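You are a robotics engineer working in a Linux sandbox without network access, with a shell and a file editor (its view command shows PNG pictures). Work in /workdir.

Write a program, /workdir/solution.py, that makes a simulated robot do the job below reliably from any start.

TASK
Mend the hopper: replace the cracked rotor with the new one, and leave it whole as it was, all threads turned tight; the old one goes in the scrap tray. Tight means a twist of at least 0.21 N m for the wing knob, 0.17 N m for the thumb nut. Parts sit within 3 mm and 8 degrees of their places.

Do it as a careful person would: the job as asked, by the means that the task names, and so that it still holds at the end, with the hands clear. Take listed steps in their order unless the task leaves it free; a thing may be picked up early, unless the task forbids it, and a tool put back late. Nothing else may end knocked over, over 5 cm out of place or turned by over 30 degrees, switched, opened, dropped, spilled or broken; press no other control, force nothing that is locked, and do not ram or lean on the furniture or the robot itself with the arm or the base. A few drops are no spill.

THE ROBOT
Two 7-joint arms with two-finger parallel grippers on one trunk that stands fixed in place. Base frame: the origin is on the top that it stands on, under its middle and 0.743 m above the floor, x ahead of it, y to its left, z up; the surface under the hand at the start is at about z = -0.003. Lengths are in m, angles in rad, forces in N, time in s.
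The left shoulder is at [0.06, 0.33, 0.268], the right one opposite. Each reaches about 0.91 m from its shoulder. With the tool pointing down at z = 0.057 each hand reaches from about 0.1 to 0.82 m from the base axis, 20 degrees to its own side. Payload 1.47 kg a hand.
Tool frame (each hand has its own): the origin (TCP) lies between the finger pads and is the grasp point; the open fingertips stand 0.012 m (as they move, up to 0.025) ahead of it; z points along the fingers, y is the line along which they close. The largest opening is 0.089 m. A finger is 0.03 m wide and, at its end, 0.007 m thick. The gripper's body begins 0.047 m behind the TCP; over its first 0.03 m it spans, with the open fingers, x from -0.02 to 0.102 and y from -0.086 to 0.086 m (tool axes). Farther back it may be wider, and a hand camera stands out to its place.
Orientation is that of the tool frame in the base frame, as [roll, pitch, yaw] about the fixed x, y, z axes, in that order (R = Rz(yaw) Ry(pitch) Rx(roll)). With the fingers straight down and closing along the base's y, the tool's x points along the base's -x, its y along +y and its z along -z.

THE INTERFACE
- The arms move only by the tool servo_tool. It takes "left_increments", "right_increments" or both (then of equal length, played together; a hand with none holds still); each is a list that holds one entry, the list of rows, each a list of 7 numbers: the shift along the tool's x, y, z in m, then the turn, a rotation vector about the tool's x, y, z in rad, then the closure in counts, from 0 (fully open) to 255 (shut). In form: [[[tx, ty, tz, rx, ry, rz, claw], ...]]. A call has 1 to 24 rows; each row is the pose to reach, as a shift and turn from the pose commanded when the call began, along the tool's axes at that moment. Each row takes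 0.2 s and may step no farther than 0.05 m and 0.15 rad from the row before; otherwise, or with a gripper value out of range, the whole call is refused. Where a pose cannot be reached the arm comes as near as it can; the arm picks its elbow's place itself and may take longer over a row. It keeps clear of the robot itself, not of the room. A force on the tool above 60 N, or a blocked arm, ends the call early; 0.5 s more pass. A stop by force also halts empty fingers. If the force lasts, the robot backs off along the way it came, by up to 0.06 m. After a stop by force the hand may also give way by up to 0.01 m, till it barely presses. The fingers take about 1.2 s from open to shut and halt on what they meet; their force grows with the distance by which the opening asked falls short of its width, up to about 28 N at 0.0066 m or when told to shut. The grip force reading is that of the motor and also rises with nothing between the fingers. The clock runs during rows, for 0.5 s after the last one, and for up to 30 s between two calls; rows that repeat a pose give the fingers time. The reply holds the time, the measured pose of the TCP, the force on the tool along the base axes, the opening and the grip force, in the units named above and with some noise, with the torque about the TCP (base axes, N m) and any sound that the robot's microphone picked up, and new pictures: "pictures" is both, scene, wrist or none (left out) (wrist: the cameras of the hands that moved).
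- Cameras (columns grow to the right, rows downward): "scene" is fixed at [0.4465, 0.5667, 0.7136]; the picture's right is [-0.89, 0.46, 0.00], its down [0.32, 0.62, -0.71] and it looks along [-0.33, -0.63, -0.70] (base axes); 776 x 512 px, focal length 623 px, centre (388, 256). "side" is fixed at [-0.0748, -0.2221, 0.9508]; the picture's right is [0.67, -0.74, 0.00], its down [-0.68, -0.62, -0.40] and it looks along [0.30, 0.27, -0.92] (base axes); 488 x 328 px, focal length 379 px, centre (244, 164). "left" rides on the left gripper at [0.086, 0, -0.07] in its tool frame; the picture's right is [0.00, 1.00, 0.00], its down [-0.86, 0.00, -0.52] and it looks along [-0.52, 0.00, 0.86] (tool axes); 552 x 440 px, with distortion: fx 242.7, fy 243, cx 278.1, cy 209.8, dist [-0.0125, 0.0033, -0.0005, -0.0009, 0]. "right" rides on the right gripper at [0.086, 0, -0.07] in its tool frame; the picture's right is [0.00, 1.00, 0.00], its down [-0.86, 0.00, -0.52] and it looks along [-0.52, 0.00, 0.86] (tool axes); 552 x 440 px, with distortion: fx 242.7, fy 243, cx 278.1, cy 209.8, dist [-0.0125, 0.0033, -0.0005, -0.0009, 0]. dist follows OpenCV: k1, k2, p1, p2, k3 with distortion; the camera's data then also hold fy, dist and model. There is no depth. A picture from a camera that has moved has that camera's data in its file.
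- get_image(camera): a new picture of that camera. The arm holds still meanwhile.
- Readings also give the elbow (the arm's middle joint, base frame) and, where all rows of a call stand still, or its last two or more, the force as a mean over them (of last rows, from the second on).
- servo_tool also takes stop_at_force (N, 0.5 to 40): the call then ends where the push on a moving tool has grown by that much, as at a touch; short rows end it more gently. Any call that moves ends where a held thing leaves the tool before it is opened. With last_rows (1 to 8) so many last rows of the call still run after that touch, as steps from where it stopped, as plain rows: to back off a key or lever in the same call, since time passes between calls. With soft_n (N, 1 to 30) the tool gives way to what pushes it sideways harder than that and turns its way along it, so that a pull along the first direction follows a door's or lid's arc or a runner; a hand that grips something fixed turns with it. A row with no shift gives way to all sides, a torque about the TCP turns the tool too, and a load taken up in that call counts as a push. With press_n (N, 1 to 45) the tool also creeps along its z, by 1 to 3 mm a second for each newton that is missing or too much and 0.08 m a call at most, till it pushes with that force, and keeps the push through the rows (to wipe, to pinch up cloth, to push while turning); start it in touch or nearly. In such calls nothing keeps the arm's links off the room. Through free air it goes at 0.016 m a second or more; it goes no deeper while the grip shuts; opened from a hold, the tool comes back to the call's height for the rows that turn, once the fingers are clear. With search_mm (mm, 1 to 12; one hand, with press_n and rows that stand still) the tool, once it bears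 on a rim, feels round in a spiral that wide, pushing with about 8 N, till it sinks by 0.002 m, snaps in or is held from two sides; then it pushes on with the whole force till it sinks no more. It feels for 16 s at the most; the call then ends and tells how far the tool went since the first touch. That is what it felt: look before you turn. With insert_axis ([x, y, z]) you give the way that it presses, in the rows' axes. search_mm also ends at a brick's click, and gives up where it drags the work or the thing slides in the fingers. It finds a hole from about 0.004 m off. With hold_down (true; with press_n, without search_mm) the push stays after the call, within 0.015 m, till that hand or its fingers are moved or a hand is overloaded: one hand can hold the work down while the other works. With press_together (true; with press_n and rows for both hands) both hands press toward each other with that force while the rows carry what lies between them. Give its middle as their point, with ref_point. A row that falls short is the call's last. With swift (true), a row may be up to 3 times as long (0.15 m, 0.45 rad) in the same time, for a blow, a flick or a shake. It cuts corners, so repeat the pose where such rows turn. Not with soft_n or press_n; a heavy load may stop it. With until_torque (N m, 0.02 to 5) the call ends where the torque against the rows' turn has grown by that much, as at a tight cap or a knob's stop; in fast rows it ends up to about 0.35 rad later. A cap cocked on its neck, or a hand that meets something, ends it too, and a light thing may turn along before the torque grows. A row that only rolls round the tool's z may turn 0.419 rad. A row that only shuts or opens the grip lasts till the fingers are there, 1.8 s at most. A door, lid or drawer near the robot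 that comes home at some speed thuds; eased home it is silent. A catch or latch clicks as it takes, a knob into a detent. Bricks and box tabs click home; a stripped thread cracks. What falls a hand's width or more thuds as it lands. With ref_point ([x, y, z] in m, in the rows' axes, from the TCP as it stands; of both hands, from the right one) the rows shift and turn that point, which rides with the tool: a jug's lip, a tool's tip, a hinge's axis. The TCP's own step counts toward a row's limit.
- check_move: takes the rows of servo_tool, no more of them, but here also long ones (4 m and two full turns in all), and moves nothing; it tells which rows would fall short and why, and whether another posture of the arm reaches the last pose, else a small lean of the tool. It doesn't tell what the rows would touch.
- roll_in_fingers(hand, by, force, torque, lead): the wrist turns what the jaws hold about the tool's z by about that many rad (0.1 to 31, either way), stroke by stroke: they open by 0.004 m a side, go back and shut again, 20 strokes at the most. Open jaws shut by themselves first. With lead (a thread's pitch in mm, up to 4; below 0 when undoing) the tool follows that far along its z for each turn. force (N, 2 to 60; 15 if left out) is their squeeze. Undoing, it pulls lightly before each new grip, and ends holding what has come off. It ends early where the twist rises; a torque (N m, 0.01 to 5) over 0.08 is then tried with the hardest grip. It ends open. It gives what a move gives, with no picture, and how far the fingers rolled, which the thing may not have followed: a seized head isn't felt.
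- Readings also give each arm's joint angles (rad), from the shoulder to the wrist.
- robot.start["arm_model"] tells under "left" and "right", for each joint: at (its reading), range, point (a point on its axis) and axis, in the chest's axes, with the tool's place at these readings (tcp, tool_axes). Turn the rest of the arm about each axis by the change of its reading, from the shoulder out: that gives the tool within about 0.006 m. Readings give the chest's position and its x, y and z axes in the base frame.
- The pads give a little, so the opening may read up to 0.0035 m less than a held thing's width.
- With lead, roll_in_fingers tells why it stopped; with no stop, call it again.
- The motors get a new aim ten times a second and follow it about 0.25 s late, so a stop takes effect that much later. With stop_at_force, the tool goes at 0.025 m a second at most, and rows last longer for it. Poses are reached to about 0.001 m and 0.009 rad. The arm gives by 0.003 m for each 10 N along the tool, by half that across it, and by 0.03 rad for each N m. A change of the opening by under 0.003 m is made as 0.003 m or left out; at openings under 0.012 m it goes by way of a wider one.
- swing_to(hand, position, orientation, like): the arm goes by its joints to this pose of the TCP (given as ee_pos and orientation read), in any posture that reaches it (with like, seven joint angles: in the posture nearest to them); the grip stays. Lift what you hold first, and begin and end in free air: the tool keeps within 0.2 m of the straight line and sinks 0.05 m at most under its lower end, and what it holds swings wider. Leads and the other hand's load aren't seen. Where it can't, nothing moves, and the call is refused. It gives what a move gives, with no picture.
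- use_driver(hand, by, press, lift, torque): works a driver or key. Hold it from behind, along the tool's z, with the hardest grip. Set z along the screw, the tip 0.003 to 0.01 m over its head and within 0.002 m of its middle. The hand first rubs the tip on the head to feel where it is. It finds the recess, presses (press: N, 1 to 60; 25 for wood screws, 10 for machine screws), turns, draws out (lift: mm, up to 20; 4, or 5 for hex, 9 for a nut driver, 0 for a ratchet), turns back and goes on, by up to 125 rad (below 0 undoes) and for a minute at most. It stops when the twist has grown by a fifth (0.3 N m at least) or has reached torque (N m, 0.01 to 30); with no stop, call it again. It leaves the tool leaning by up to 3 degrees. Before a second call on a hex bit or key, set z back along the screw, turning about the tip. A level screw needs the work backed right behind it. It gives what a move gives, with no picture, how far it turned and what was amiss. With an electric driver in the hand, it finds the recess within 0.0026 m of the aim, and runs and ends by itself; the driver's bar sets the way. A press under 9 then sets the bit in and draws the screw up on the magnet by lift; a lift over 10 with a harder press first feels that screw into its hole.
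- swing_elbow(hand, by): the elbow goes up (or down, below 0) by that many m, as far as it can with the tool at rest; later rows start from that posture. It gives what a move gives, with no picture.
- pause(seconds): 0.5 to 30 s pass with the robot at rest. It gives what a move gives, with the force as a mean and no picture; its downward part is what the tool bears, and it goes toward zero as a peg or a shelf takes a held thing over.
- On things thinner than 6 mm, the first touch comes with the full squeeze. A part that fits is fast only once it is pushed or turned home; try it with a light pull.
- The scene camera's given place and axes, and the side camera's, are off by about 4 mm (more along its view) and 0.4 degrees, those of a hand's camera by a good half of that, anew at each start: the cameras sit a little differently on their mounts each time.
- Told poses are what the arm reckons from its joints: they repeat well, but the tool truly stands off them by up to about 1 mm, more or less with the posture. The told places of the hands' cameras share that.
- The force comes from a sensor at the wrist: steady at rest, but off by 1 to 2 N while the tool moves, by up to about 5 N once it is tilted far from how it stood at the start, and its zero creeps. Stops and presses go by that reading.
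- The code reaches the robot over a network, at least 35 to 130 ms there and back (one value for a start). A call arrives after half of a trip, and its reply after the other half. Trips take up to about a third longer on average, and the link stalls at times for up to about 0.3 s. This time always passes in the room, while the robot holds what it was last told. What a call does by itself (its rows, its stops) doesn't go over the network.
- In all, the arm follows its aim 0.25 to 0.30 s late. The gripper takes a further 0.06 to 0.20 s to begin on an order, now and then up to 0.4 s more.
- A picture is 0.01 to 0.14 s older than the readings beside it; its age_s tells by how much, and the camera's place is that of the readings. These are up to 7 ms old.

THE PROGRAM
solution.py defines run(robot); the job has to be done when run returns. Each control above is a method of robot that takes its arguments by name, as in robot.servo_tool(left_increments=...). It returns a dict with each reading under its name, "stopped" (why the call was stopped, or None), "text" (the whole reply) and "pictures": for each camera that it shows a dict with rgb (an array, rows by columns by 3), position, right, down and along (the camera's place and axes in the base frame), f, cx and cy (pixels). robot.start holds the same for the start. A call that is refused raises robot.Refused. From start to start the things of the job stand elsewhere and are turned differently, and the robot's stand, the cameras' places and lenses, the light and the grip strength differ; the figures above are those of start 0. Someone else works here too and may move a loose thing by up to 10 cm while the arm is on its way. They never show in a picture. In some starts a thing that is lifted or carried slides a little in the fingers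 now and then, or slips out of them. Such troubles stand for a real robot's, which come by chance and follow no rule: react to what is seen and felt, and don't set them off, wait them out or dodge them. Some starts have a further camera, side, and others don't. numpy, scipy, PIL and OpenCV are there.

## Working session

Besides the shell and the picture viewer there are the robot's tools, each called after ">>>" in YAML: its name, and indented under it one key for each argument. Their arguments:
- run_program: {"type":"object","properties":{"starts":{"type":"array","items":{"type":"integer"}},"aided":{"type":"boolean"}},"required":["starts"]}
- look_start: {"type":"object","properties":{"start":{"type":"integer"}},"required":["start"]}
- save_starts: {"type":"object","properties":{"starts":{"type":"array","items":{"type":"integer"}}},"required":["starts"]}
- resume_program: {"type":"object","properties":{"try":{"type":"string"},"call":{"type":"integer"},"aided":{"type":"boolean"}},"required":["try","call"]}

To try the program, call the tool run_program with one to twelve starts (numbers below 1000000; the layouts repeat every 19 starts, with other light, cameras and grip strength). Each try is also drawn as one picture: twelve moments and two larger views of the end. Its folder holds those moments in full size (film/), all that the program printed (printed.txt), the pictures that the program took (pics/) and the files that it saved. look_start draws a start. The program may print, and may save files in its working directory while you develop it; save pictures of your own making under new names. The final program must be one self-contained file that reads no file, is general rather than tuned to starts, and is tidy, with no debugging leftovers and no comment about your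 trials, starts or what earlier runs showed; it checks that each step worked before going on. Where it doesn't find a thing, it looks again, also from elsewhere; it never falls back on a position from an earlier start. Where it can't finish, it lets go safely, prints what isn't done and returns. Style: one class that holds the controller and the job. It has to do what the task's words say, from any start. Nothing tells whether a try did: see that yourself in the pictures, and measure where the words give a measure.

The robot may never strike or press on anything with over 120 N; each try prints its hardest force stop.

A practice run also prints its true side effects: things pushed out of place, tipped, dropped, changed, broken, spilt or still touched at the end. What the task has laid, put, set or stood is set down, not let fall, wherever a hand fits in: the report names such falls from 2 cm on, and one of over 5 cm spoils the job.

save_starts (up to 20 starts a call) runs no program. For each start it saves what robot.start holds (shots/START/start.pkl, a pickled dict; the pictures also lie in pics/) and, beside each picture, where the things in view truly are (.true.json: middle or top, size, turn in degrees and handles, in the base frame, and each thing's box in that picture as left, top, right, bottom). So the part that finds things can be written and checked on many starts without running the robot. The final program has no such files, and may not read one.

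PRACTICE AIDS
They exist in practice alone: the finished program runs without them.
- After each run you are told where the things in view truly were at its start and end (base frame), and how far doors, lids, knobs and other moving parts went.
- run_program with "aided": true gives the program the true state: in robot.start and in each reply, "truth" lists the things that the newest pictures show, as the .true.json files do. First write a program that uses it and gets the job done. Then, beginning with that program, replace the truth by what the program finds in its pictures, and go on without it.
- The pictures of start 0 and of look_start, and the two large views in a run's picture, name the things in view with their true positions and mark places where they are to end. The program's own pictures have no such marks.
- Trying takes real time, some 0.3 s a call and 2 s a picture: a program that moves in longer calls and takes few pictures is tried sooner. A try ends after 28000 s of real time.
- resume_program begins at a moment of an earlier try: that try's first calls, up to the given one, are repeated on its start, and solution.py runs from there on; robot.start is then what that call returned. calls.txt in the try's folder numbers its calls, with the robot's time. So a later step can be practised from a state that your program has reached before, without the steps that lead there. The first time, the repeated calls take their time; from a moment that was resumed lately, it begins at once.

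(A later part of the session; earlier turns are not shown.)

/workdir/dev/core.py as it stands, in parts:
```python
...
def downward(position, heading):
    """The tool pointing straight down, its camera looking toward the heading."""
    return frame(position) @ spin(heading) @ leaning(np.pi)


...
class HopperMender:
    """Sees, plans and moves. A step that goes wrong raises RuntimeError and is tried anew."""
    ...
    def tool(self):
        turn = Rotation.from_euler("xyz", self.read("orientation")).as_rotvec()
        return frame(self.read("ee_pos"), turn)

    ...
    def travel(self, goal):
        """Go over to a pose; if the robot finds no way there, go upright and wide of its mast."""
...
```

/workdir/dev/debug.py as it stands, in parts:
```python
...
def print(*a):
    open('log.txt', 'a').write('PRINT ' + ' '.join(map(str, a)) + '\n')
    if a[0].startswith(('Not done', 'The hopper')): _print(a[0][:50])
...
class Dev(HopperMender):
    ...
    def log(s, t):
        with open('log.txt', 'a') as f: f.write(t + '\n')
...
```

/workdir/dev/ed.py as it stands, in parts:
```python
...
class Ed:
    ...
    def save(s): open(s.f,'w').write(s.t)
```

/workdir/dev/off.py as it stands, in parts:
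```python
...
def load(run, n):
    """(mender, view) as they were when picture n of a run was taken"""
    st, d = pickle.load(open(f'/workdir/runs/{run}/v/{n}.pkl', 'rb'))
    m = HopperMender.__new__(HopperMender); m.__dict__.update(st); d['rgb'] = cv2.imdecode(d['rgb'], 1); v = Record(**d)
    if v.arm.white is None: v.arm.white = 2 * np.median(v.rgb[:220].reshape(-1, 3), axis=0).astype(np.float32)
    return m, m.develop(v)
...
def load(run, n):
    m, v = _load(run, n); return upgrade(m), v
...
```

>>> run_program:
  starts: [212,207,205,200,220]
  aided: true

```text
start 212: the program ran to its end; ended at 1851 s after 857 calls; force stops 0; side effects: none; picture: runs/054_start212/film.png
truly, at the start (base frame, m): hopper base middle [0.3, 0.184, 0.043], turned -69.0 degrees; rotor middle [0.249, 0.423, 0.011], turned 151.0 degrees; hopper bowl middle [0.3, 0.184, 0.09], turned -69.0 degrees; wing knob middle [0.3, 0.184, 0.088], turned -69.0 degrees; thumb nut middle [0.263, 0.28, 0.064], turned -69.0 degrees; thumb nut middle [0.337, 0.088, 0.064], turned -69.0 degrees; cracked rotor middle [0.3, 0.184, 0.064], turned -69.0 degrees; scrap tray top [0.309, -0.187, 0.003], turned -91.0 degrees; leaflet middle [0.596, 0.004, 0.129], turned -94.0 degrees; scrap tray middle [0.309, -0.187, 0.011], turned -91.0 degrees; oil can middle [0.671, 0.595, 0.097], turned -71.0 degrees
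truly, at the end (base frame, m): hopper base middle [0.298, 0.185, 0.043], turned -69.0 degrees; rotor middle [0.298, 0.185, 0.064], turned 50.0 degrees; hopper bowl middle [0.299, 0.185, 0.09], turned -69.0 degrees; wing knob middle [0.298, 0.185, 0.088], turned -39.0 degrees; thumb nut middle [0.261, 0.281, 0.064], turned -12.0 degrees; thumb nut middle [0.335, 0.089, 0.064], turned 54.0 degrees; cracked rotor middle [0.308, -0.188, 0.015], turned -92.0 degrees; scrap tray top [0.309, -0.187, 0.003], turned -91.0 degrees
The hopper is mended.

start 207: the program ran to its end; ended at 1690 s after 767 calls; force stops 0; side effects: none; picture: runs/054_start207/film.png
truly, at the start (base frame, m): hopper base middle [0.207, -0.095, 0.039], turned -90.0 degrees; rotor middle [0.194, 0.182, 0.007], turned 72.0 degrees; hopper bowl middle [0.207, -0.095, 0.088], turned -90.0 degrees; wing knob middle [0.207, -0.095, 0.086], turned -90.0 degrees; thumb nut middle [0.208, 0.011, 0.061], turned -90.0 degrees; thumb nut middle [0.206, -0.201, 0.061], turned -90.0 degrees; cracked rotor middle [0.207, -0.095, 0.062], turned -90.0 degrees; scrap tray top [0.41, -0.141, -0.002], turned -154.0 degrees; leaflet middle [0.594, -0.002, 0.12], turned -85.0 degrees; scrap tray middle [0.41, -0.141, 0.005], turned -154.0 degrees; insulating tape middle [0.654, -0.469, 0.003], turned -85.0 degrees
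truly, at the end (base frame, m): hopper base middle [0.204, -0.095, 0.039], turned -90.0 degrees; rotor middle [0.204, -0.095, 0.062], turned 30.0 degrees; hopper bowl middle [0.203, -0.094, 0.088], turned -90.0 degrees; wing knob middle [0.204, -0.095, 0.086], turned -166.0 degrees; thumb nut middle [0.205, 0.011, 0.061], turned 6.0 degrees; thumb nut middle [0.203, -0.2, 0.061], turned -158.0 degrees; cracked rotor middle [0.409, -0.141, 0.011], turned -94.0 degrees; scrap tray top [0.41, -0.141, -0.002], turned -154.0 degrees
The hopper is mended.

start 205: the program ran to its end; ended at 1481 s after 718 calls; force stops 0; side effects: none; picture: runs/054_start205/film.png
truly, at the start (base frame, m): hopper base middle [0.242, 0.071, 0.041], turned -169.0 degrees; rotor middle [0.192, 0.329, 0.012], turned -25.0 degrees; hopper bowl middle [0.242, 0.071, 0.086], turned -169.0 degrees; wing knob middle [0.242, 0.071, 0.084], turned -169.0 degrees; thumb nut middle [0.337, 0.089, 0.061], turned -169.0 degrees; thumb nut middle [0.147, 0.052, 0.061], turned -169.0 degrees; cracked rotor middle [0.242, 0.071, 0.062], turned -169.0 degrees; scrap tray top [0.204, -0.185, 0.004], turned -96.0 degrees; leaflet middle [0.514, 0.048, 0.126], turned -88.0 degrees; scrap tray middle [0.204, -0.185, 0.011], turned -96.0 degrees
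truly, at the end (base frame, m): hopper base middle [0.238, 0.07, 0.041], turned -169.0 degrees; rotor middle [0.238, 0.07, 0.062], turned -170.0 degrees; hopper bowl middle [0.238, 0.071, 0.086], turned -169.0 degrees; wing knob middle [0.238, 0.07, 0.084], turned 115.0 degrees; thumb nut middle [0.333, 0.089, 0.061], turned -85.0 degrees; thumb nut middle [0.143, 0.052, 0.061], turned -52.0 degrees; cracked rotor middle [0.203, -0.186, 0.016], turned -106.0 degrees; scrap tray top [0.204, -0.185, 0.004], turned -96.0 degrees
The hopper is mended.

start 200: the program ran to its end; ended at 1624 s after 763 calls; force stops 0; side effects: none; picture: runs/054_start200/film.png
truly, at the start (base frame, m): hopper base middle [0.326, 0.049, 0.034], turned -93.0 degrees; rotor middle [0.257, 0.395, 0.004], turned -150.0 degrees; hopper bowl middle [0.326, 0.049, 0.078], turned -93.0 degrees; wing knob middle [0.326, 0.049, 0.076], turned -93.0 degrees; thumb nut middle [0.332, 0.144, 0.053], turned -93.0 degrees; thumb nut middle [0.321, -0.046, 0.053], turned -93.0 degrees; cracked rotor middle [0.326, 0.049, 0.054], turned -93.0 degrees; scrap tray top [0.277, -0.202, -0.003], turned -95.0 degrees; leaflet middle [0.539, -0.031, 0.134], turned -98.0 degrees; scrap tray middle [0.277, -0.202, 0.004], turned -95.0 degrees
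truly, at the end (base frame, m): hopper base middle [0.324, 0.049, 0.034], turned -93.0 degrees; rotor middle [0.324, 0.049, 0.054], turned 147.0 degrees; hopper bowl middle [0.323, 0.049, 0.078], turned -93.0 degrees; wing knob middle [0.324, 0.049, 0.076], turned 0.0 degrees; thumb nut middle [0.329, 0.145, 0.053], turned -86.0 degrees; thumb nut middle [0.318, -0.046, 0.053], turned -95.0 degrees; cracked rotor middle [0.278, -0.202, 0.008], turned -161.0 degrees; scrap tray top [0.277, -0.202, -0.003], turned -95.0 degrees
The hopper is mended.

start 220: the program ran to its end; ended at 1589 s after 753 calls; force stops 0; side effects: none; picture: runs/054_start220/film.png
truly, at the start (base frame, m): hopper base middle [0.246, 0.14, 0.04], turned -136.0 degrees; rotor middle [0.279, 0.401, 0.011], turned 18.0 degrees; hopper bowl middle [0.246, 0.14, 0.085], turned -136.0 degrees; wing knob middle [0.246, 0.14, 0.083], turned -136.0 degrees; thumb nut middle [0.316, 0.207, 0.06], turned -136.0 degrees; thumb nut middle [0.176, 0.073, 0.06], turned -136.0 degrees; cracked rotor middle [0.246, 0.14, 0.061], turned -136.0 degrees; scrap tray top [0.279, -0.233, 0.003], turned -86.0 degrees; leaflet middle [0.523, 0.123, 0.122], turned -98.0 degrees; oil can middle [0.571, 0.578, 0.088], turned -66.0 degrees; scrap tray middle [0.279, -0.233, 0.009], turned -86.0 degrees
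truly, at the end (base frame, m): hopper base middle [0.245, 0.14, 0.04], turned -136.0 degrees; rotor middle [0.245, 0.14, 0.061], turned -77.0 degrees; hopper bowl middle [0.246, 0.14, 0.085], turned -137.0 degrees; wing knob middle [0.245, 0.14, 0.083], turned -117.0 degrees; thumb nut middle [0.316, 0.207, 0.06], turned -117.0 degrees; thumb nut middle [0.175, 0.073, 0.06], turned -72.0 degrees; cracked rotor middle [0.28, -0.231, 0.014], turned -86.0 degrees; scrap tray top [0.279, -0.233, 0.003], turned -86.0 degrees
The hopper is mended.
```

```bash
cd /workdir; for s in 212 207 205 200 220; do echo "== $s"; grep -n -i "trying\|refus\|letting\|thud" runs/054_start$s/log.txt | cut -c1-200 | head -8; done; cat > /tmp/mont.py <<'E'
import json, sys, glob, numpy as np
from PIL import Image, ImageDraw
run, lo, hi = sys.argv[1], int(sys.argv[2]), int(sys.argv[3])
fs=[f for f in sorted(glob.glob(f'runs/{run}/pics/*.png')) if lo<=int(f.split('/')[-1].split('_')[0])<=hi]
show=len(sys.argv)>4
W=Image.new('RGB',(4*414,((len(fs)+3)//4)*330))
for i,f in enumerate(fs):
    j=json.load(open(f[:-4]+'.json'))
    r,d,a=map(np.array,(j['right'],j['down'],j['along']))
    x=-0.86*d-0.52*a; z=-0.52*d+0.86*a
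    tcp=np.array(j['position'])-0.086*x+0.07*z
    n=f.split('/')[-1][:-4]
    print(n,tcp.round(3),'x',x.round(2),'z',z.round(2))
    if show:
        im=Image.open(f).resize((414,330)); ImageDraw.Draw(im).text((4,4),n,fill=(255,255,0))
        W.paste(im,(i%4*414,i//4*330))
if show: W.save(sys.argv[4])
E
python3 /tmp/mont.py 050_start207 380 480; echo; python3 /tmp/mont.py 050_start205 370 470
```

```text
== 212
199:PRINT Trying to take off the thumb nut: the thumb nut slipped out of the fingers
== 207
417:PRINT Trying to fit the bowl: the bowl has moved
== 205
293:PRINT Trying to fit the new rotor: the arm fell short
== 200
== 220
384_left [0.4  0.06 0.11] x [ 0.89 -0.47 -0.06] z [-0.06  0.02 -1.  ]
394_left [0.399 0.06  0.097] x [ 0.89 -0.47 -0.  ] z [-0. -0. -1.]
399_left [0.399 0.061 0.027] x [ 0.89 -0.47  0.01] z [ 0.01 -0.   -1.  ]
407_left [ 0.412 -0.14   0.142] x [-0.08 -1.    0.01] z [ 0.   -0.01 -1.  ]
413_left [ 0.41  -0.142  0.111] x [-0.08 -1.    0.02] z [ 0.   -0.02 -1.  ]
415_left [ 0.41  -0.142  0.111] x [-0.08 -1.    0.02] z [ 0.   -0.02 -1.  ]
421_left [0.217 0.186 0.096] x [-0.95 -0.21  0.25] z [-0.24 -0.05 -0.97]
426_left [0.2   0.183 0.028] x [-0.95 -0.21  0.25] z [-0.24 -0.05 -0.97]
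436_left [ 0.212 -0.097  0.142] x [-0.84  0.5   0.25] z [-0.22  0.12 -0.97]
445_left [ 0.212 -0.097  0.163] x [-0.84  0.5   0.25] z [-0.22  0.12 -0.97]
450_left [ 0.341 -0.021  0.091] x [ 0.91 -0.43  0.  ] z [ 0.   -0.   -1.01]
455_left [ 0.339 -0.021  0.021] x [ 0.91 -0.43 -0.  ] z [-0.    0.   -1.01]
463_left [ 0.208 -0.095  0.152] x [ 0.88  0.49 -0.  ] z [-0. -0. -1.]

371_left [0.199 0.323 0.033] x [-0.53  0.73  0.44] z [-0.25  0.36 -0.9 ]
387_left [0.297 0.553 0.083] x [0.45 0.78 0.44] z [ 0.22  0.38 -0.9 ]
393_left [0.296 0.553 0.113] x [0.45 0.78 0.44] z [ 0.23  0.38 -0.9 ]
402_left [0.3   0.561 0.101] x [-0.25  0.97  0.01] z [-0.    0.01 -1.01]
408_left [0.3   0.56  0.031] x [-0.26  0.97 -0.  ] z [ 0. -0. -1.]
415_left [0.244 0.071 0.141] x [0.9  0.45 0.  ] z [ 0.  0. -1.]
426_left [0.241 0.073 0.163] x [0.88 0.49 0.  ] z [ 0.   -0.   -1.01]
431_left [ 0.36  -0.078  0.097] x [-0.77 -0.64 -0.  ] z [-0.    0.   -1.01]
436_left [ 0.361 -0.078  0.027] x [-0.78 -0.63 -0.  ] z [-0.  0. -1.]
443_left [0.24  0.072 0.149] x [ 0.84  0.55 -0.  ] z [-0. -0. -1.]
```

```bash
cd /workdir && python3 /tmp/mont.py 050_start207 350 415 /tmp/m207.png; sed -n 283,306p runs/054_start205/log.txt | cut -c1-230; awk '$1>=318 && $1<350' runs/050_start207/calls.txt | tr '\n' ';'
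```

```text
351_left [ 0.207 -0.095  0.153] x [ 0.87 -0.51  0.  ] z [-0.   -0.01 -1.01]
356_left [ 0.207 -0.096  0.084] x [ 0.87 -0.51  0.  ] z [ 0.  0. -1.]
369_left [ 0.41  -0.14   0.142] x [ 0.83 -0.57 -0.  ] z [-0.  0. -1.]
378_left [0.391 0.066 0.075] x [ 0.88 -0.46  0.12] z [ 0.1  -0.06 -1.  ]
384_left [0.4  0.06 0.11] x [ 0.89 -0.47 -0.06] z [-0.06  0.02 -1.  ]
394_left [0.399 0.06  0.097] x [ 0.89 -0.47 -0.  ] z [-0. -0. -1.]
399_left [0.399 0.061 0.027] x [ 0.89 -0.47  0.01] z [ 0.01 -0.   -1.  ]
407_left [ 0.412 -0.14   0.142] x [-0.08 -1.    0.01] z [ 0.   -0.01 -1.  ]
413_left [ 0.41  -0.142  0.111] x [-0.08 -1.    0.02] z [ 0.   -0.02 -1.  ]
415_left [ 0.41  -0.142  0.111] x [-0.08 -1.    0.02] z [ 0.   -0.02 -1.  ]
  #337 694s reach_for l [206.4,309.8,65.3] y-54 F[-0.1,0.2,0.1] Tz0.01 g43.7/0.0 q0.0/2.8  
  #338 696s reach_for l [198.3,322.8,33.7] y-55 F[-0.2,0.2,0.2] Tz0.01 g43.7/0.2 q0.0/2.8  
 v32 locate new rotor err [0.7,0.3,-0.5] 0.5d tilt 0/0 moved 0.3 q[0.93]
  #341 698s settle l [197.6,321.9,33.8] y-54 F[-0.3,0.4,-0.2] Tz0.01 g43.7/0.1 q0.0/2.8  
  #342 699s set_gap l [197.8,321.8,33.9] y-54 F[0.0,0.3,0.6] Tz0.01 g23.7/27.7 q0.0/2.8  
  #343 702s take l [209.8,304.7,81.1] y-54 F[-0.1,0.1,-0.3] Tz0.0 g23.7/28.1 q0.0/2.8  
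  #344 703s swing l [209.7,305.3,199.8] y-55 F[0.0,0.2,-0.4] Tz0.01 g23.7/28.0 q0.0/2.7  
  #345 706s swing l [255.3,492.8,200.1] y-120 F[-0.1,0.3,-0.5] Tz0.0 g23.7/27.7 q0.0/0.6  
  #346 708s swing l [256.7,492.9,118.9] y-120 F[-0.1,0.5,-0.3] Tz0.0 g23.7/28.3 q-1.1/1.3  !! ['left hand out of reach,approached as far as the arm can: row 5 (row 5: joint 4 at its end (1 is at the shoulder); short by 0.016 m and
!! TROUBLE the arm fell short
PRINT Trying to fit the new rotor: the arm fell short
  #348 712s withdraw l [256.8,492.5,190.8] y-120 F[-0.1,0.4,-0.5] Tz0.0 g23.7/27.9 q-0.7/1.4  
  #349 714s swing l [295.3,552.7,149.9] y-120 F[0.0,0.2,-0.2] Tz0.01 g23.7/27.8 q-0.0/0.6  
  #350 715s swing l [294.5,552.0,83.4] y-120 F[-0.1,0.6,-0.4] Tz0.01 g23.7/27.4 q0.3/0.8  
 v33 held new rotor err [-0.2,1.0,-2.2] 0.2d tilt 6/3 slid [-3.1, -0.2, 3.6] q0.58/0.9/56
  #353 719s touch_down l [298.3,556.7,51.0] y-120 F[-0.5,0.3,-0.3] Tz-0.01 g23.7/27.7 q0.6/0.9  
  #354 722s touch_down l [297.9,556.9,39.2] y-120 F[-0.3,0.1,0.7] Tz0.0 g23.7/27.8 q0.7/1.5 SR 9: force 
  #355 723s set_gap l [297.9,557.0,39.1] y-120 F[-0.1,0.4,0.0] Tz0.01 g43.7/0.0 q0.7/1.5  
  #356 725s release l [298.2,556.3,118.9] y-120 F[-0.1,0.0,-0.2] Tz0.01 g43.7/0.1 q-0.1/0.7  
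 v34 locate new rotor err [0.1,1.4,-0.5] 0.3d tilt 0/0 moved 0.4 q[0.98]
  #359 727s set_gap l [298.5,556.2,118.9] y-120 F[0.1,0.4,0.0] Tz0.01 g43.7/0.1 q-0.1/0.7  
  #361 730s withdraw l [298.2,556.2,190.0] y-120 F[0.1,0.3,-0.2] Tz0.01 g43.7/0.0 q-0.1/0.6  
 plan new rotor left score 30 head -75 lean 0
  #362 731s set_gap l [298.3,556.2,190.0] y-120 F[0.2,0.4,0.0] Tz0.01 g43.7/0.0 q-0.1/0.6  
318 761.5 s check_move;319 762.3 s servo_tool;320 765.1 s servo_tool;321 765.9 s servo_tool;322 766.9 s pause;323 767.0 s get_image;324 772.4 s servo_tool;325 773.7 s servo_tool;326 773.8 s check_move;327 780.3 s servo_tool;328 780.4 s check_move;329 783.0 s servo_tool;330 784.8 s servo_tool;331 785.9 s pause;332 786.0 s get_image;333 791.5 s servo_tool;334 793.2 s servo_tool;335 794.4 s servo_tool;336 796.0 s servo_tool;337 797.0 s pause;338 797.1 s get_image;339 797.9 s servo_tool;340 798.0 s check_move;341 801.5 s servo_tool;342 802.4 s servo_tool;343 802.5 s check_move;344 803.3 s servo_tool;345 804.9 s servo_tool;346 805.9 s pause;347 806.0 s get_image;348 806.0 s check_move;349 808.1 s servo_tool;
```

View /tmp/m207.png

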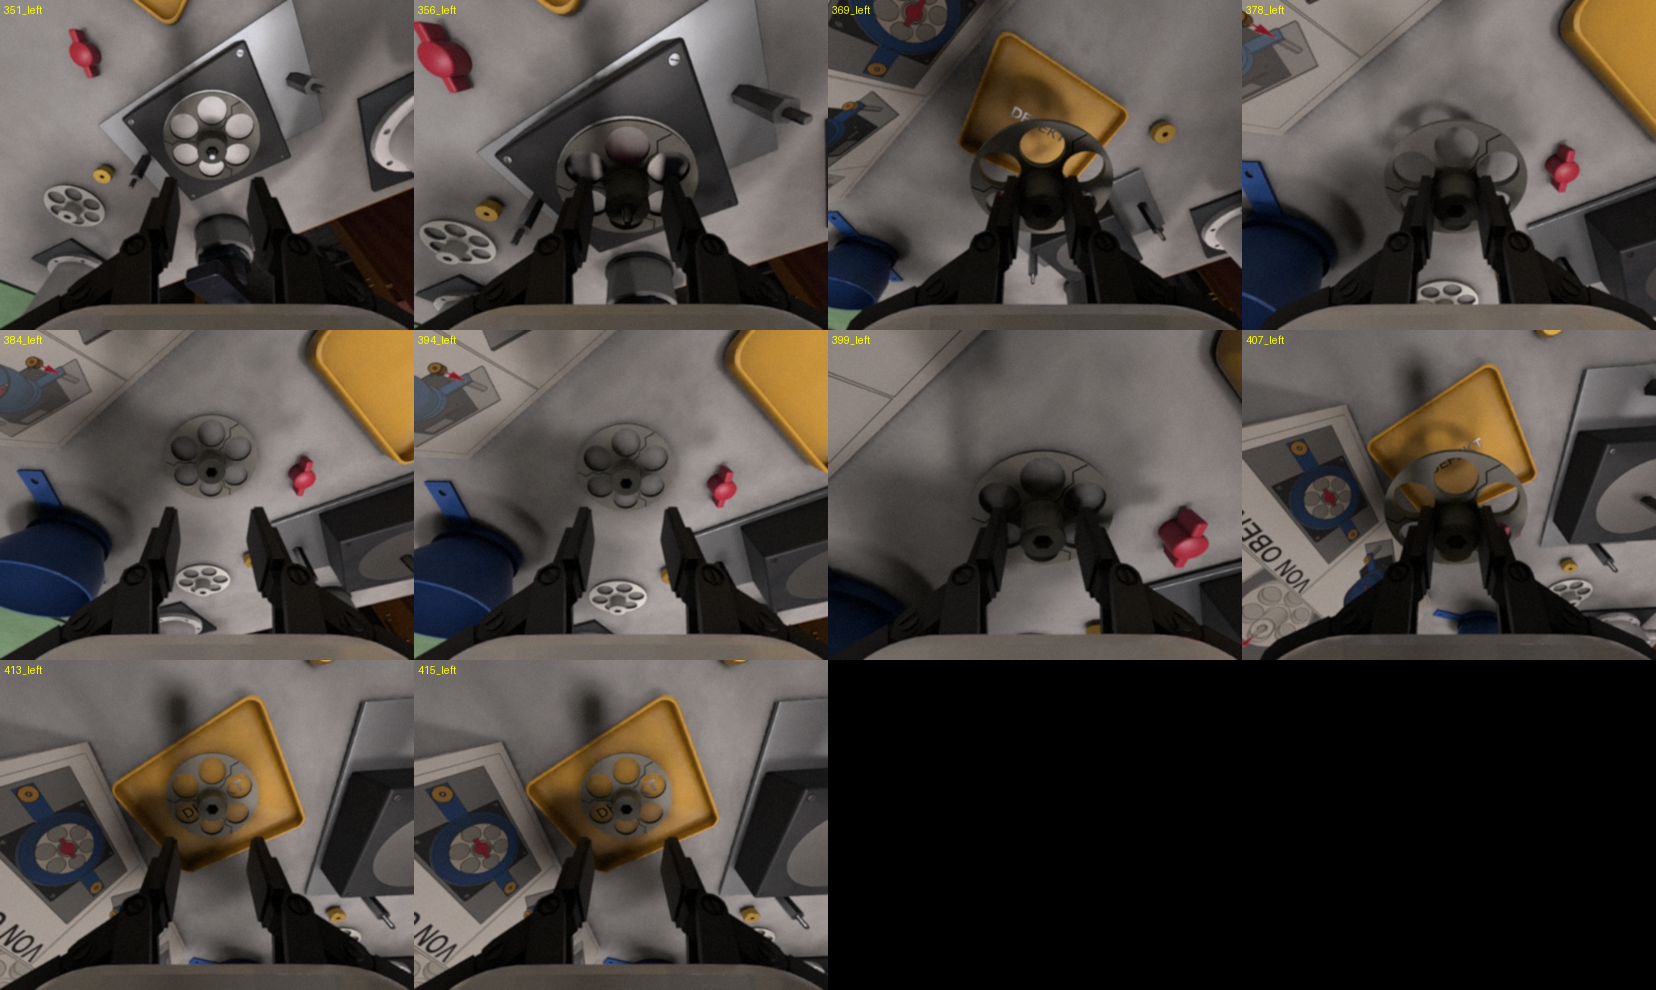

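```bash
cd /workdir && cp dev/core.py solution.py && cat >> solution.py <<'E'


def run(robot):
    job = HopperMender(robot)
    job.table, job.arms["left"].gap = 0.003, 0
    note = job.note
    def logged(reply):
        note(reply)
        print(reply["t"], reply["left_ee_pos"], np.round(reply["left_joint angles"], 2), reply["left_elbow"], reply["stopped"])
    job.note = logged
    for goal in (downward((0.3, 0.184, 0.153), 1.41), downward((0.36, 0.3, 0.1), 3.0), downward((0.421, 0.24, 0.1), 0.19)):
        try:
            job.travel(goal)
            print("arrived", job.tool()[:3, 3], len(job.out_of_reach))
        except (RuntimeError, robot.Refused) as e:
            print("trouble", e)
E
```

```text
(no output)
```

>>> resume_program:
  try: "051_start212"
  call: 424

```text
start 212: the program ran to its end; ended at 902 s after 26 calls; force stops 0; side effects: hopper stirrer is still touched; picture: runs/055_start212/film.png
truly, at the start (base frame, m): hopper base middle [0.3, 0.184, 0.043], turned -69.0 degrees; rotor middle [0.249, 0.423, 0.011], turned 151.0 degrees; hopper bowl middle [0.3, 0.184, 0.09], turned -69.0 degrees; wing knob middle [0.3, 0.184, 0.088], turned -69.0 degrees; thumb nut middle [0.263, 0.28, 0.064], turned -69.0 degrees; thumb nut middle [0.337, 0.088, 0.064], turned -69.0 degrees; cracked rotor middle [0.3, 0.184, 0.064], turned -69.0 degrees; scrap tray top [0.309, -0.187, 0.003], turned -91.0 degrees; leaflet middle [0.596, 0.004, 0.129], turned -94.0 degrees; scrap tray middle [0.309, -0.187, 0.011], turned -91.0 degrees; oil can middle [0.671, 0.595, 0.097], turned -71.0 degrees
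truly, at the end (base frame, m): hopper base middle [0.299, 0.184, 0.043], turned -69.0 degrees; rotor middle [0.3, 0.184, 0.064], turned 111.0 degrees; hopper bowl middle [0.48, 0.461, 0.037], turned 0.0 degrees; wing knob middle [0.42, 0.24, 0.083], turned -169.0 degrees; thumb nut middle [0.382, 0.322, 0.006], turned -94.0 degrees; thumb nut middle [0.362, 0.018, 0.006], turned 4.0 degrees; cracked rotor middle [0.308, -0.189, 0.015], turned 148.0 degrees; scrap tray top [0.309, -0.187, 0.003], turned -91.0 degrees; leaflet middle [0.596, 0.004, 0.129], turned -94.0 degrees; oil can middle [0.671, 0.595, 0.097], turned -71.0 degrees
872.6 [0.4209, 0.2411, 0.1538] [-1.84  0.43  2.11  2.48 -0.46  0.94  0.78] [0.0769, 0.4371, 0.5451] None
874.0 [0.4203, 0.2404, 0.2521] [-1.9   0.56  2.3   2.3  -0.42  1.26  0.79] [0.057, 0.46, 0.5358] None
874.9 [0.421, 0.2411, 0.2529] [-1.9   0.55  2.3   2.29 -0.42  1.26  0.79] [0.057, 0.46, 0.5358] None
878.6 [0.3002, 0.1843, 0.2528] [-1.52  1.04  2.4   2.51 -0.63  1.53 -0.52] [0.1079, 0.561, 0.4501] None
879.5 [0.3003, 0.184, 0.2525] [-1.52  1.04  2.39  2.51 -0.63  1.53 -0.52] [0.1071, 0.5611, 0.4499] None
881.1 [0.2994, 0.1838, 0.1532] [-1.54  1.01  2.17  2.72 -0.82  1.28 -0.5 ] [0.1101, 0.561, 0.4479] None
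arrived [0.2994 0.1838 0.1532] 0
882.5 [0.2989, 0.1836, 0.254] [-1.52  1.04  2.39  2.51 -0.63  1.54 -0.52] [0.1091, 0.5611, 0.4489] None
883.4 [0.2998, 0.1844, 0.2521] [-1.52  1.05  2.39  2.52 -0.63  1.53 -0.52] [0.1078, 0.563, 0.4469] None
886.8 [0.3594, 0.2997, 0.2531] [-2.06  0.88  2.41  2.48 -0.56  1.43  0.52] [-0.003, 0.5242, 0.4851] None
887.7 [0.3602, 0.3004, 0.2529] [-2.06  0.88  2.4   2.47 -0.55  1.43  0.5 ] [-0.002, 0.524, 0.485] None
889.9 [0.3607, 0.2998, 0.1002] [-2.01  0.69  2.05  2.75 -0.79  0.92  0.56] [0.0309, 0.5011, 0.5098] None
arrived [0.3607 0.2998 0.1002] 0
891.0 [0.3608, 0.2999, 0.1544] [-2.06  0.81  2.21  2.68 -0.7   1.13  0.54] [0.008, 0.5189, 0.492] None
892.4 [0.3607, 0.2993, 0.2518] [-2.06  0.88  2.4   2.48 -0.55  1.42  0.51] [-0.003, 0.5239, 0.4851] None
893.3 [0.3606, 0.3004, 0.253] [-2.06  0.88  2.4   2.47 -0.55  1.42  0.51] [-0.003, 0.5239, 0.4851] None
898.5 [0.4218, 0.2401, 0.2532] [-1.29  1.2   2.11  2.21 -0.94  1.74 -1.87] [0.177, 0.5701, 0.399] None
899.3 [0.4208, 0.2395, 0.253] [-1.29  1.2   2.11  2.22 -0.95  1.74 -1.86] [0.1769, 0.5701, 0.4] None
901.6 [0.4208, 0.2397, 0.0995] [-1.33  1.3   1.75  2.46 -1.26  1.47 -1.82] [0.177, 0.5888, 0.3561] None
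arrived [0.4208 0.2397 0.0995] 0
```

```bash
cd /workdir && python3 - <<'E'
import re, glob
from collections import Counter
pat=re.compile(r'#(\d+) \d+s (\w+) ([lr]) \[([^\]]*)\].* g([\d.]+)/([\d.]+) q(-?[\d.]+)/(-?[\d.]+)')
runs=0; hist=Counter(); big=[]
for f in sorted(glob.glob('runs/0[3-5]*/log.txt')):
    rows=[(m.group(2),m.group(3),float(m.group(6)),float(m.group(7)),m.group(4),int(m.group(1))) for m in map(pat.search,open(f)) if m]
    if len(rows)<300 or not any(r[0]=='glide' for r in rows): continue
    runs+=1
    for a,b in zip(rows,rows[1:]):
        if b[0] in('swing','travel') and a[1]==b[1] and abs(a[3])>0.7 and (abs(b[3])<0.35 or b[0]=='travel'):
            held=a[2]>15
            hist[(held,b[0],round(abs(a[3])*2)/2)]+=1
            if abs(a[3])>1.4 and held: big.append((f.split('/')[1],a,b[0]))
print(runs)
for k in sorted(hist): print(k,hist[k])
for b in big[:20]: print(b)
E
```

```text
98
(False, 'swing', 1.0) 26
(True, 'swing', 1.0) 5
(True, 'travel', 1.0) 1
```

```bash
cd /workdir && cp dev/core_049.py dev/core.py && cp dev/core.py solution.py && cmp solution.py runs/051_start212/solution.py && echo identical
```

```text
identical
```

>>> run_program:
  starts: [224,225,226,227,228,229,230,231,232,233,234,235]

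```text
start 224: the program ran to its end; ended at 1522 s after 738 calls; force stops 0; side effects: none; picture: runs/056_start224/film.png
truly, at the start (base frame, m): hopper base middle [0.242, 0.071, 0.041], turned -169.0 degrees; rotor middle [0.192, 0.329, 0.012], turned -25.0 degrees; hopper bowl middle [0.242, 0.071, 0.086], turned -169.0 degrees; wing knob middle [0.242, 0.071, 0.084], turned -169.0 degrees; thumb nut middle [0.337, 0.089, 0.061], turned -169.0 degrees; thumb nut middle [0.147, 0.052, 0.061], turned -169.0 degrees; cracked rotor middle [0.242, 0.071, 0.062], turned -169.0 degrees; scrap tray top [0.204, -0.185, 0.004], turned -96.0 degrees; leaflet middle [0.514, 0.048, 0.126], turned -88.0 degrees; scrap tray middle [0.204, -0.185, 0.011], turned -96.0 degrees; insulating tape middle [0.508, -0.398, 0.009], turned -96.0 degrees
truly, at the end (base frame, m): hopper base middle [0.241, 0.073, 0.041], turned -169.0 degrees; rotor middle [0.242, 0.073, 0.062], turned -169.0 degrees; hopper bowl middle [0.242, 0.073, 0.086], turned -169.0 degrees; wing knob middle [0.241, 0.073, 0.084], turned 115.0 degrees; thumb nut middle [0.336, 0.092, 0.061], turned -168.0 degrees; thumb nut middle [0.147, 0.054, 0.061], turned -41.0 degrees; cracked rotor middle [0.203, -0.186, 0.016], turned -95.0 degrees; scrap tray top [0.204, -0.185, 0.004], turned -96.0 degrees
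Trying to fit the new rotor: the arm fell short
The wing knob took a twist of 0.55 N m.
The thumb nut took a twist of 0.27 N m.
Trying to fit the thumb nut: the thumb nut is not between the fingers
The thumb nut took a twist of 0.31 N m.
The hopper is mended.

start 225: the program ran to its end; ended at 1639 s after 751 calls; force stops 0; side effects: none; picture: runs/056_start225/film.png
truly, at the start (base frame, m): hopper base middle [0.329, -0.041, 0.036], turned -28.0 degrees; rotor middle [0.169, 0.186, 0.007], turned -4.0 degrees; hopper bowl middle [0.329, -0.041, 0.08], turned -28.0 degrees; wing knob middle [0.329, -0.041, 0.078], turned -28.0 degrees; thumb nut middle [0.246, 0.004, 0.056], turned -28.0 degrees; thumb nut middle [0.413, -0.086, 0.056], turned -28.0 degrees; cracked rotor middle [0.329, -0.041, 0.056], turned -28.0 degrees; scrap tray top [0.289, -0.23, 0.0], turned -95.0 degrees; insulating tape middle [0.598, -0.436, 0.005], turned -95.0 degrees; leaflet middle [0.601, 0.109, 0.125], turned -100.0 degrees; scrap tray middle [0.289, -0.23, 0.007], turned -95.0 degrees
truly, at the end (base frame, m): hopper base middle [0.326, -0.043, 0.036], turned -29.0 degrees; rotor middle [0.326, -0.043, 0.056], turned -30.0 degrees; hopper bowl middle [0.326, -0.043, 0.08], turned -29.0 degrees; wing knob middle [0.326, -0.043, 0.078], turned -115.0 degrees; thumb nut middle [0.243, 0.003, 0.056], turned -12.0 degrees; thumb nut middle [0.41, -0.088, 0.056], turned -41.0 degrees; cracked rotor middle [0.288, -0.23, 0.011], turned -95.0 degrees; scrap tray top [0.289, -0.231, 0.0], turned -95.0 degrees
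The wing knob took a twist of 0.40 N m.
The thumb nut took a twist of 0.26 N m.
The thumb nut took a twist of 0.30 N m.
The hopper is mended.

start 226: the program ran to its end; ended at 1574 s after 704 calls; force stops 0; side effects: none; picture: runs/056_start226/film.png
truly, at the start (base frame, m): hopper base middle [0.207, -0.095, 0.039], turned -90.0 degrees; rotor middle [0.194, 0.182, 0.007], turned 72.0 degrees; hopper bowl middle [0.207, -0.095, 0.088], turned -90.0 degrees; wing knob middle [0.207, -0.095, 0.086], turned -90.0 degrees; thumb nut middle [0.208, 0.011, 0.061], turned -90.0 degrees; thumb nut middle [0.206, -0.201, 0.061], turned -90.0 degrees; cracked rotor middle [0.207, -0.095, 0.062], turned -90.0 degrees; scrap tray top [0.41, -0.141, -0.002], turned -154.0 degrees; leaflet middle [0.594, -0.002, 0.12], turned -85.0 degrees; scrap tray middle [0.41, -0.141, 0.005], turned -154.0 degrees; insulating tape middle [0.654, -0.469, 0.003], turned -85.0 degrees
truly, at the end (base frame, m): hopper base middle [0.206, -0.096, 0.039], turned -91.0 degrees; rotor middle [0.206, -0.096, 0.062], turned 30.0 degrees; hopper bowl middle [0.206, -0.096, 0.088], turned -91.0 degrees; wing knob middle [0.206, -0.096, 0.086], turned -167.0 degrees; thumb nut middle [0.208, 0.01, 0.061], turned 42.0 degrees; thumb nut middle [0.205, -0.201, 0.061], turned -56.0 degrees; cracked rotor middle [0.41, -0.141, 0.011], turned -95.0 degrees; scrap tray top [0.41, -0.141, -0.002], turned -154.0 degrees
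The wing knob took a twist of 0.49 N m.
The thumb nut took a twist of 0.36 N m.
The thumb nut took a twist of 0.34 N m.
The hopper is mended.

start 227: the program ran to its end; ended at 1713 s after 796 calls; force stops 0; side effects: none; picture: runs/056_start227/film.png
truly, at the start (base frame, m): hopper base middle [0.177, 0.091, 0.045], turned -99.0 degrees; rotor middle [0.191, 0.404, 0.013], turned -84.0 degrees; hopper bowl middle [0.177, 0.091, 0.094], turned -99.0 degrees; wing knob middle [0.177, 0.091, 0.092], turned -99.0 degrees; thumb nut middle [0.194, 0.195, 0.067], turned -99.0 degrees; thumb nut middle [0.16, -0.014, 0.067], turned -99.0 degrees; cracked rotor middle [0.177, 0.091, 0.068], turned -99.0 degrees; scrap tray top [0.246, -0.226, 0.004], turned -83.0 degrees; leaflet middle [0.415, 0.024, 0.137], turned -82.0 degrees; oil can middle [0.495, 0.599, 0.092], turned -63.0 degrees; scrap tray middle [0.246, -0.226, 0.011], turned -83.0 degrees
truly, at the end (base frame, m): hopper base middle [0.176, 0.091, 0.045], turned -99.0 degrees; rotor middle [0.176, 0.091, 0.068], turned -159.0 degrees; hopper bowl middle [0.175, 0.09, 0.094], turned -100.0 degrees; wing knob middle [0.176, 0.091, 0.092], turned 21.0 degrees; thumb nut middle [0.193, 0.196, 0.067], turned -33.0 degrees; thumb nut middle [0.159, -0.013, 0.067], turned -46.0 degrees; cracked rotor middle [0.245, -0.227, 0.017], turned -143.0 degrees; scrap tray top [0.246, -0.226, 0.004], turned -83.0 degrees
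The wing knob took a twist of 0.57 N m.
The thumb nut took a twist of 0.33 N m.
The thumb nut took a twist of 0.26 N m.
The hopper is mended.

start 228: the program ran to its end; ended at 1560 s after 720 calls; force stops 0; side effects: none; picture: runs/056_start228/film.png
truly, at the start (base frame, m): hopper base middle [0.211, 0.012, 0.038], turned -83.0 degrees; rotor middle [0.268, 0.227, 0.009], turned -66.0 degrees; hopper bowl middle [0.211, 0.012, 0.082], turned -83.0 degrees; wing knob middle [0.211, 0.012, 0.079], turned -83.0 degrees; thumb nut middle [0.2, 0.106, 0.057], turned -83.0 degrees; thumb nut middle [0.222, -0.083, 0.057], turned -83.0 degrees; cracked rotor middle [0.211, 0.012, 0.058], turned -83.0 degrees; scrap tray top [0.242, -0.232, 0.001], turned -91.0 degrees; leaflet middle [0.48, -0.043, 0.135], turned -94.0 degrees; scrap tray middle [0.242, -0.232, 0.009], turned -91.0 degrees; insulating tape middle [0.562, -0.42, 0.006], turned -91.0 degrees
truly, at the end (base frame, m): hopper base middle [0.21, 0.013, 0.038], turned -83.0 degrees; rotor middle [0.211, 0.012, 0.058], turned -144.0 degrees; hopper bowl middle [0.211, 0.012, 0.082], turned -84.0 degrees; wing knob middle [0.21, 0.013, 0.079], turned 58.0 degrees; thumb nut middle [0.199, 0.107, 0.057], turned 10.0 degrees; thumb nut middle [0.221, -0.082, 0.057], turned -70.0 degrees; cracked rotor middle [0.243, -0.233, 0.013], turned -91.0 degrees; scrap tray top [0.242, -0.232, 0.001], turned -91.0 degrees
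The wing knob took a twist of 0.58 N m.
The thumb nut took a twist of 0.24 N m.
The thumb nut took a twist of 0.26 N m.
The hopper is mended.

start 229: the program ran to its end; ended at 1756 s after 805 calls; force stops 0; side effects: none; picture: runs/056_start229/film.png
truly, at the start (base frame, m): hopper base middle [0.275, 0.08, 0.037], turned -73.0 degrees; rotor middle [0.398, 0.37, 0.004], turned -47.0 degrees; hopper bowl middle [0.275, 0.08, 0.086], turned -73.0 degrees; wing knob middle [0.275, 0.08, 0.083], turned -73.0 degrees; thumb nut middle [0.244, 0.182, 0.059], turned -73.0 degrees; thumb nut middle [0.306, -0.022, 0.059], turned -73.0 degrees; cracked rotor middle [0.275, 0.08, 0.059], turned -73.0 degrees; scrap tray top [0.311, -0.233, -0.005], turned -92.0 degrees; leaflet middle [0.607, 0.023, 0.128], turned -95.0 degrees; scrap tray middle [0.311, -0.233, 0.003], turned -92.0 degrees; insulating tape middle [0.631, -0.422, 0.001], turned 88.0 degrees
truly, at the end (base frame, m): hopper base middle [0.274, 0.081, 0.037], turned -73.0 degrees; rotor middle [0.274, 0.081, 0.059], turned -133.0 degrees; hopper bowl middle [0.275, 0.081, 0.086], turned -73.0 degrees; wing knob middle [0.274, 0.081, 0.083], turned 37.0 degrees; thumb nut middle [0.244, 0.183, 0.059], turned 151.0 degrees; thumb nut middle [0.305, -0.021, 0.059], turned -22.0 degrees; cracked rotor middle [0.312, -0.234, 0.008], turned -92.0 degrees; scrap tray top [0.312, -0.234, -0.005], turned -92.0 degrees
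The wing knob took a twist of 0.41 N m.
The thumb nut took a twist of 0.35 N m.
The thumb nut took a twist of 0.37 N m.
The hopper is mended.

start 230: the program ran to its end; ended at 1687 s after 775 calls; force stops 0; side effects: none; picture: runs/056_start230/film.png
truly, at the start (base frame, m): hopper base middle [0.221, 0.111, 0.031], turned -47.0 degrees; rotor middle [0.263, 0.337, 0.002], turned -115.0 degrees; hopper bowl middle [0.221, 0.111, 0.075], turned -47.0 degrees; wing knob middle [0.221, 0.111, 0.073], turned -47.0 degrees; thumb nut middle [0.157, 0.18, 0.051], turned -47.0 degrees; thumb nut middle [0.286, 0.042, 0.051], turned -47.0 degrees; cracked rotor middle [0.221, 0.111, 0.051], turned -47.0 degrees; scrap tray top [0.313, -0.144, -0.005], turned -84.0 degrees; leaflet middle [0.557, 0.119, 0.118], turned -95.0 degrees; scrap tray middle [0.313, -0.144, 0.002], turned -84.0 degrees; oil can middle [0.571, 0.679, 0.088], turned -64.0 degrees; insulating tape middle [0.655, -0.288, 0.001], turned -84.0 degrees
truly, at the end (base frame, m): hopper base middle [0.221, 0.111, 0.031], turned -47.0 degrees; rotor middle [0.221, 0.111, 0.051], turned -167.0 degrees; hopper bowl middle [0.222, 0.11, 0.075], turned -48.0 degrees; wing knob middle [0.221, 0.111, 0.073], turned -39.0 degrees; thumb nut middle [0.157, 0.18, 0.051], turned 12.0 degrees; thumb nut middle [0.286, 0.042, 0.051], turned 25.0 degrees; cracked rotor middle [0.313, -0.145, 0.006], turned -54.0 degrees; scrap tray top [0.313, -0.144, -0.005], turned -84.0 degrees
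The wing knob took a twist of 0.38 N m.
The thumb nut took a twist of 0.41 N m.
The thumb nut took a twist of 0.34 N m.
The hopper is mended.

start 231: the program ran to its end; ended at 1791 s after 826 calls; force stops 0; side effects: none; picture: runs/056_start231/film.png
truly, at the start (base frame, m): hopper base middle [0.3, 0.184, 0.043], turned -69.0 degrees; rotor middle [0.249, 0.423, 0.011], turned 151.0 degrees; hopper bowl middle [0.3, 0.184, 0.09], turned -69.0 degrees; wing knob middle [0.3, 0.184, 0.088], turned -69.0 degrees; thumb nut middle [0.263, 0.28, 0.064], turned -69.0 degrees; thumb nut middle [0.337, 0.088, 0.064], turned -69.0 degrees; cracked rotor middle [0.3, 0.184, 0.064], turned -69.0 degrees; scrap tray top [0.309, -0.187, 0.003], turned -91.0 degrees; leaflet middle [0.596, 0.004, 0.129], turned -94.0 degrees; scrap tray middle [0.309, -0.187, 0.011], turned -91.0 degrees; oil can middle [0.671, 0.595, 0.097], turned -71.0 degrees
truly, at the end (base frame, m): hopper base middle [0.299, 0.185, 0.043], turned -69.0 degrees; rotor middle [0.299, 0.186, 0.064], turned 51.0 degrees; hopper bowl middle [0.299, 0.185, 0.09], turned -69.0 degrees; wing knob middle [0.299, 0.185, 0.088], turned -6.0 degrees; thumb nut middle [0.262, 0.282, 0.064], turned -44.0 degrees; thumb nut middle [0.335, 0.089, 0.064], turned -47.0 degrees; cracked rotor middle [0.308, -0.189, 0.015], turned -92.0 degrees; scrap tray top [0.309, -0.187, 0.003], turned -91.0 degrees
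The wing knob took a twist of 0.39 N m.
The thumb nut took a twist of 0.33 N m.
The thumb nut took a twist of 0.30 N m.
The hopper is mended.

start 232: the program ran to its end; ended at 1788 s after 799 calls; force stops 0; side effects: none; picture: runs/056_start232/film.png
truly, at the start (base frame, m): hopper base middle [0.229, 0.064, 0.038], turned -147.0 degrees; rotor middle [0.332, 0.302, 0.006], turned 177.0 degrees; hopper bowl middle [0.229, 0.064, 0.086], turned -147.0 degrees; wing knob middle [0.229, 0.064, 0.083], turned -147.0 degrees; thumb nut middle [0.316, 0.121, 0.059], turned -147.0 degrees; thumb nut middle [0.141, 0.008, 0.059], turned -147.0 degrees; cracked rotor middle [0.229, 0.064, 0.06], turned -147.0 degrees; scrap tray top [0.314, -0.238, -0.003], turned -87.0 degrees; leaflet middle [0.557, -0.035, 0.127], turned -81.0 degrees; scrap tray middle [0.314, -0.238, 0.004], turned -87.0 degrees
truly, at the end (base frame, m): hopper base middle [0.229, 0.067, 0.038], turned -148.0 degrees; rotor middle [0.229, 0.066, 0.06], turned 91.0 degrees; hopper bowl middle [0.228, 0.066, 0.086], turned -148.0 degrees; wing knob middle [0.229, 0.067, 0.083], turned -116.0 degrees; thumb nut middle [0.317, 0.122, 0.059], turned -67.0 degrees; thumb nut middle [0.141, 0.011, 0.059], turned 24.0 degrees; cracked rotor middle [0.314, -0.238, 0.01], turned -147.0 degrees; scrap tray top [0.314, -0.238, -0.003], turned -87.0 degrees
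The wing knob took a twist of 0.57 N m.
The thumb nut took a twist of 0.37 N m.
The thumb nut took a twist of 0.39 N m.
The hopper is mended.

start 233: the program ran to its end; ended at 1799 s after 840 calls; force stops 0; side effects: none; picture: runs/056_start233/film.png
truly, at the start (base frame, m): hopper base middle [0.247, 0.118, 0.044], turned -61.0 degrees; rotor middle [0.201, 0.422, 0.011], turned -170.0 degrees; hopper bowl middle [0.247, 0.118, 0.093], turned -61.0 degrees; wing knob middle [0.247, 0.118, 0.091], turned -61.0 degrees; thumb nut middle [0.195, 0.212, 0.066], turned -61.0 degrees; thumb nut middle [0.3, 0.025, 0.066], turned -61.0 degrees; cracked rotor middle [0.247, 0.118, 0.066], turned -61.0 degrees; scrap tray top [0.304, -0.167, 0.002], turned -90.0 degrees; scrap tray middle [0.304, -0.167, 0.009], turned -90.0 degrees; leaflet middle [0.554, 0.247, 0.137], turned -76.0 degrees; oil can middle [0.643, 0.626, 0.092], turned -70.0 degrees
truly, at the end (base frame, m): hopper base middle [0.247, 0.119, 0.044], turned -61.0 degrees; rotor middle [0.248, 0.119, 0.066], turned 59.0 degrees; hopper bowl middle [0.248, 0.118, 0.093], turned -61.0 degrees; wing knob middle [0.247, 0.119, 0.091], turned 18.0 degrees; thumb nut middle [0.195, 0.212, 0.066], turned 9.0 degrees; thumb nut middle [0.3, 0.026, 0.066], turned -16.0 degrees; cracked rotor middle [0.307, -0.167, 0.015], turned -90.0 degrees; scrap tray top [0.304, -0.167, 0.002], turned -90.0 degrees
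The wing knob took a twist of 0.49 N m.
The thumb nut took a twist of 0.36 N m.
The thumb nut took a twist of 0.35 N m.
The hopper is mended.

start 234: the program ran to its end; ended at 1686 s after 813 calls; force stops 0; side effects: none; picture: runs/056_start234/film.png
truly, at the start (base frame, m): hopper base middle [0.241, -0.004, 0.036], turned -44.0 degrees; rotor middle [0.313, 0.232, 0.004], turned -169.0 degrees; hopper bowl middle [0.241, -0.004, 0.084], turned -44.0 degrees; wing knob middle [0.241, -0.004, 0.081], turned -44.0 degrees; thumb nut middle [0.168, 0.069, 0.057], turned -44.0 degrees; thumb nut middle [0.315, -0.076, 0.057], turned -44.0 degrees; cracked rotor middle [0.241, -0.004, 0.058], turned -44.0 degrees; scrap tray top [0.325, -0.227, -0.004], turned -90.0 degrees; leaflet middle [0.56, 0.177, 0.134], turned -108.0 degrees; scrap tray middle [0.325, -0.227, 0.003], turned -90.0 degrees; insulating tape middle [0.65, -0.407, 0.001], turned -90.0 degrees
truly, at the end (base frame, m): hopper base middle [0.241, -0.003, 0.036], turned -44.0 degrees; rotor middle [0.241, -0.003, 0.058], turned 136.0 degrees; hopper bowl middle [0.242, -0.003, 0.084], turned -44.0 degrees; wing knob middle [0.241, -0.003, 0.081], turned 79.0 degrees; thumb nut middle [0.167, 0.069, 0.057], turned 65.0 degrees; thumb nut middle [0.315, -0.076, 0.057], turned 36.0 degrees; cracked rotor middle [0.326, -0.227, 0.008], turned 0.0 degrees; scrap tray top [0.325, -0.227, -0.004], turned -90.0 degrees
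Trying to take off the thumb nut: the thumb nut slipped out of the fingers
The wing knob took a twist of 0.47 N m.
The thumb nut took a twist of 0.39 N m.
Trying to fit the thumb nut: the thumb nut slipped out of the fingers
The thumb nut took a twist of 0.33 N m.
The hopper is mended.

start 235: the program ran to its end; ended at 1920 s after 1033 calls; force stops 0; side effects: none; picture: runs/056_start235/film.png
truly, at the start (base frame, m): hopper base middle [0.33, 0.131, 0.037], turned -96.0 degrees; rotor middle [0.178, 0.371, 0.004], turned -68.0 degrees; hopper bowl middle [0.33, 0.131, 0.086], turned -96.0 degrees; wing knob middle [0.33, 0.131, 0.083], turned -96.0 degrees; thumb nut middle [0.342, 0.237, 0.058], turned -96.0 degrees; thumb nut middle [0.318, 0.026, 0.058], turned -96.0 degrees; cracked rotor middle [0.33, 0.131, 0.059], turned -96.0 degrees; scrap tray top [0.341, -0.181, -0.004], turned -83.0 degrees; leaflet middle [0.564, 0.2, 0.123], turned -76.0 degrees; scrap tray middle [0.341, -0.181, 0.003], turned -83.0 degrees; oil can middle [0.589, 0.645, 0.086], turned -63.0 degrees; insulating tape middle [0.685, -0.321, 0.001], turned -83.0 degrees
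truly, at the end (base frame, m): hopper base middle [0.329, 0.131, 0.037], turned -97.0 degrees; rotor middle [0.329, 0.131, 0.059], turned 23.0 degrees; hopper bowl middle [0.328, 0.13, 0.085], turned -97.0 degrees; wing knob middle [0.329, 0.131, 0.083], turned 47.0 degrees; thumb nut middle [0.341, 0.236, 0.058], turned 20.0 degrees; thumb nut middle [0.316, 0.025, 0.058], turned -50.0 degrees; cracked rotor middle [0.339, -0.183, 0.008], turned -143.0 degrees; scrap tray top [0.341, -0.181, -0.004], turned -83.0 degrees
The wing knob took a twist of 0.64 N m.
Trying to fit the thumb nut: the thumb nut is not between the fingers
The thumb nut took a twist of 0.38 N m.
The thumb nut took a twist of 0.33 N m.
The hopper is mended.
```

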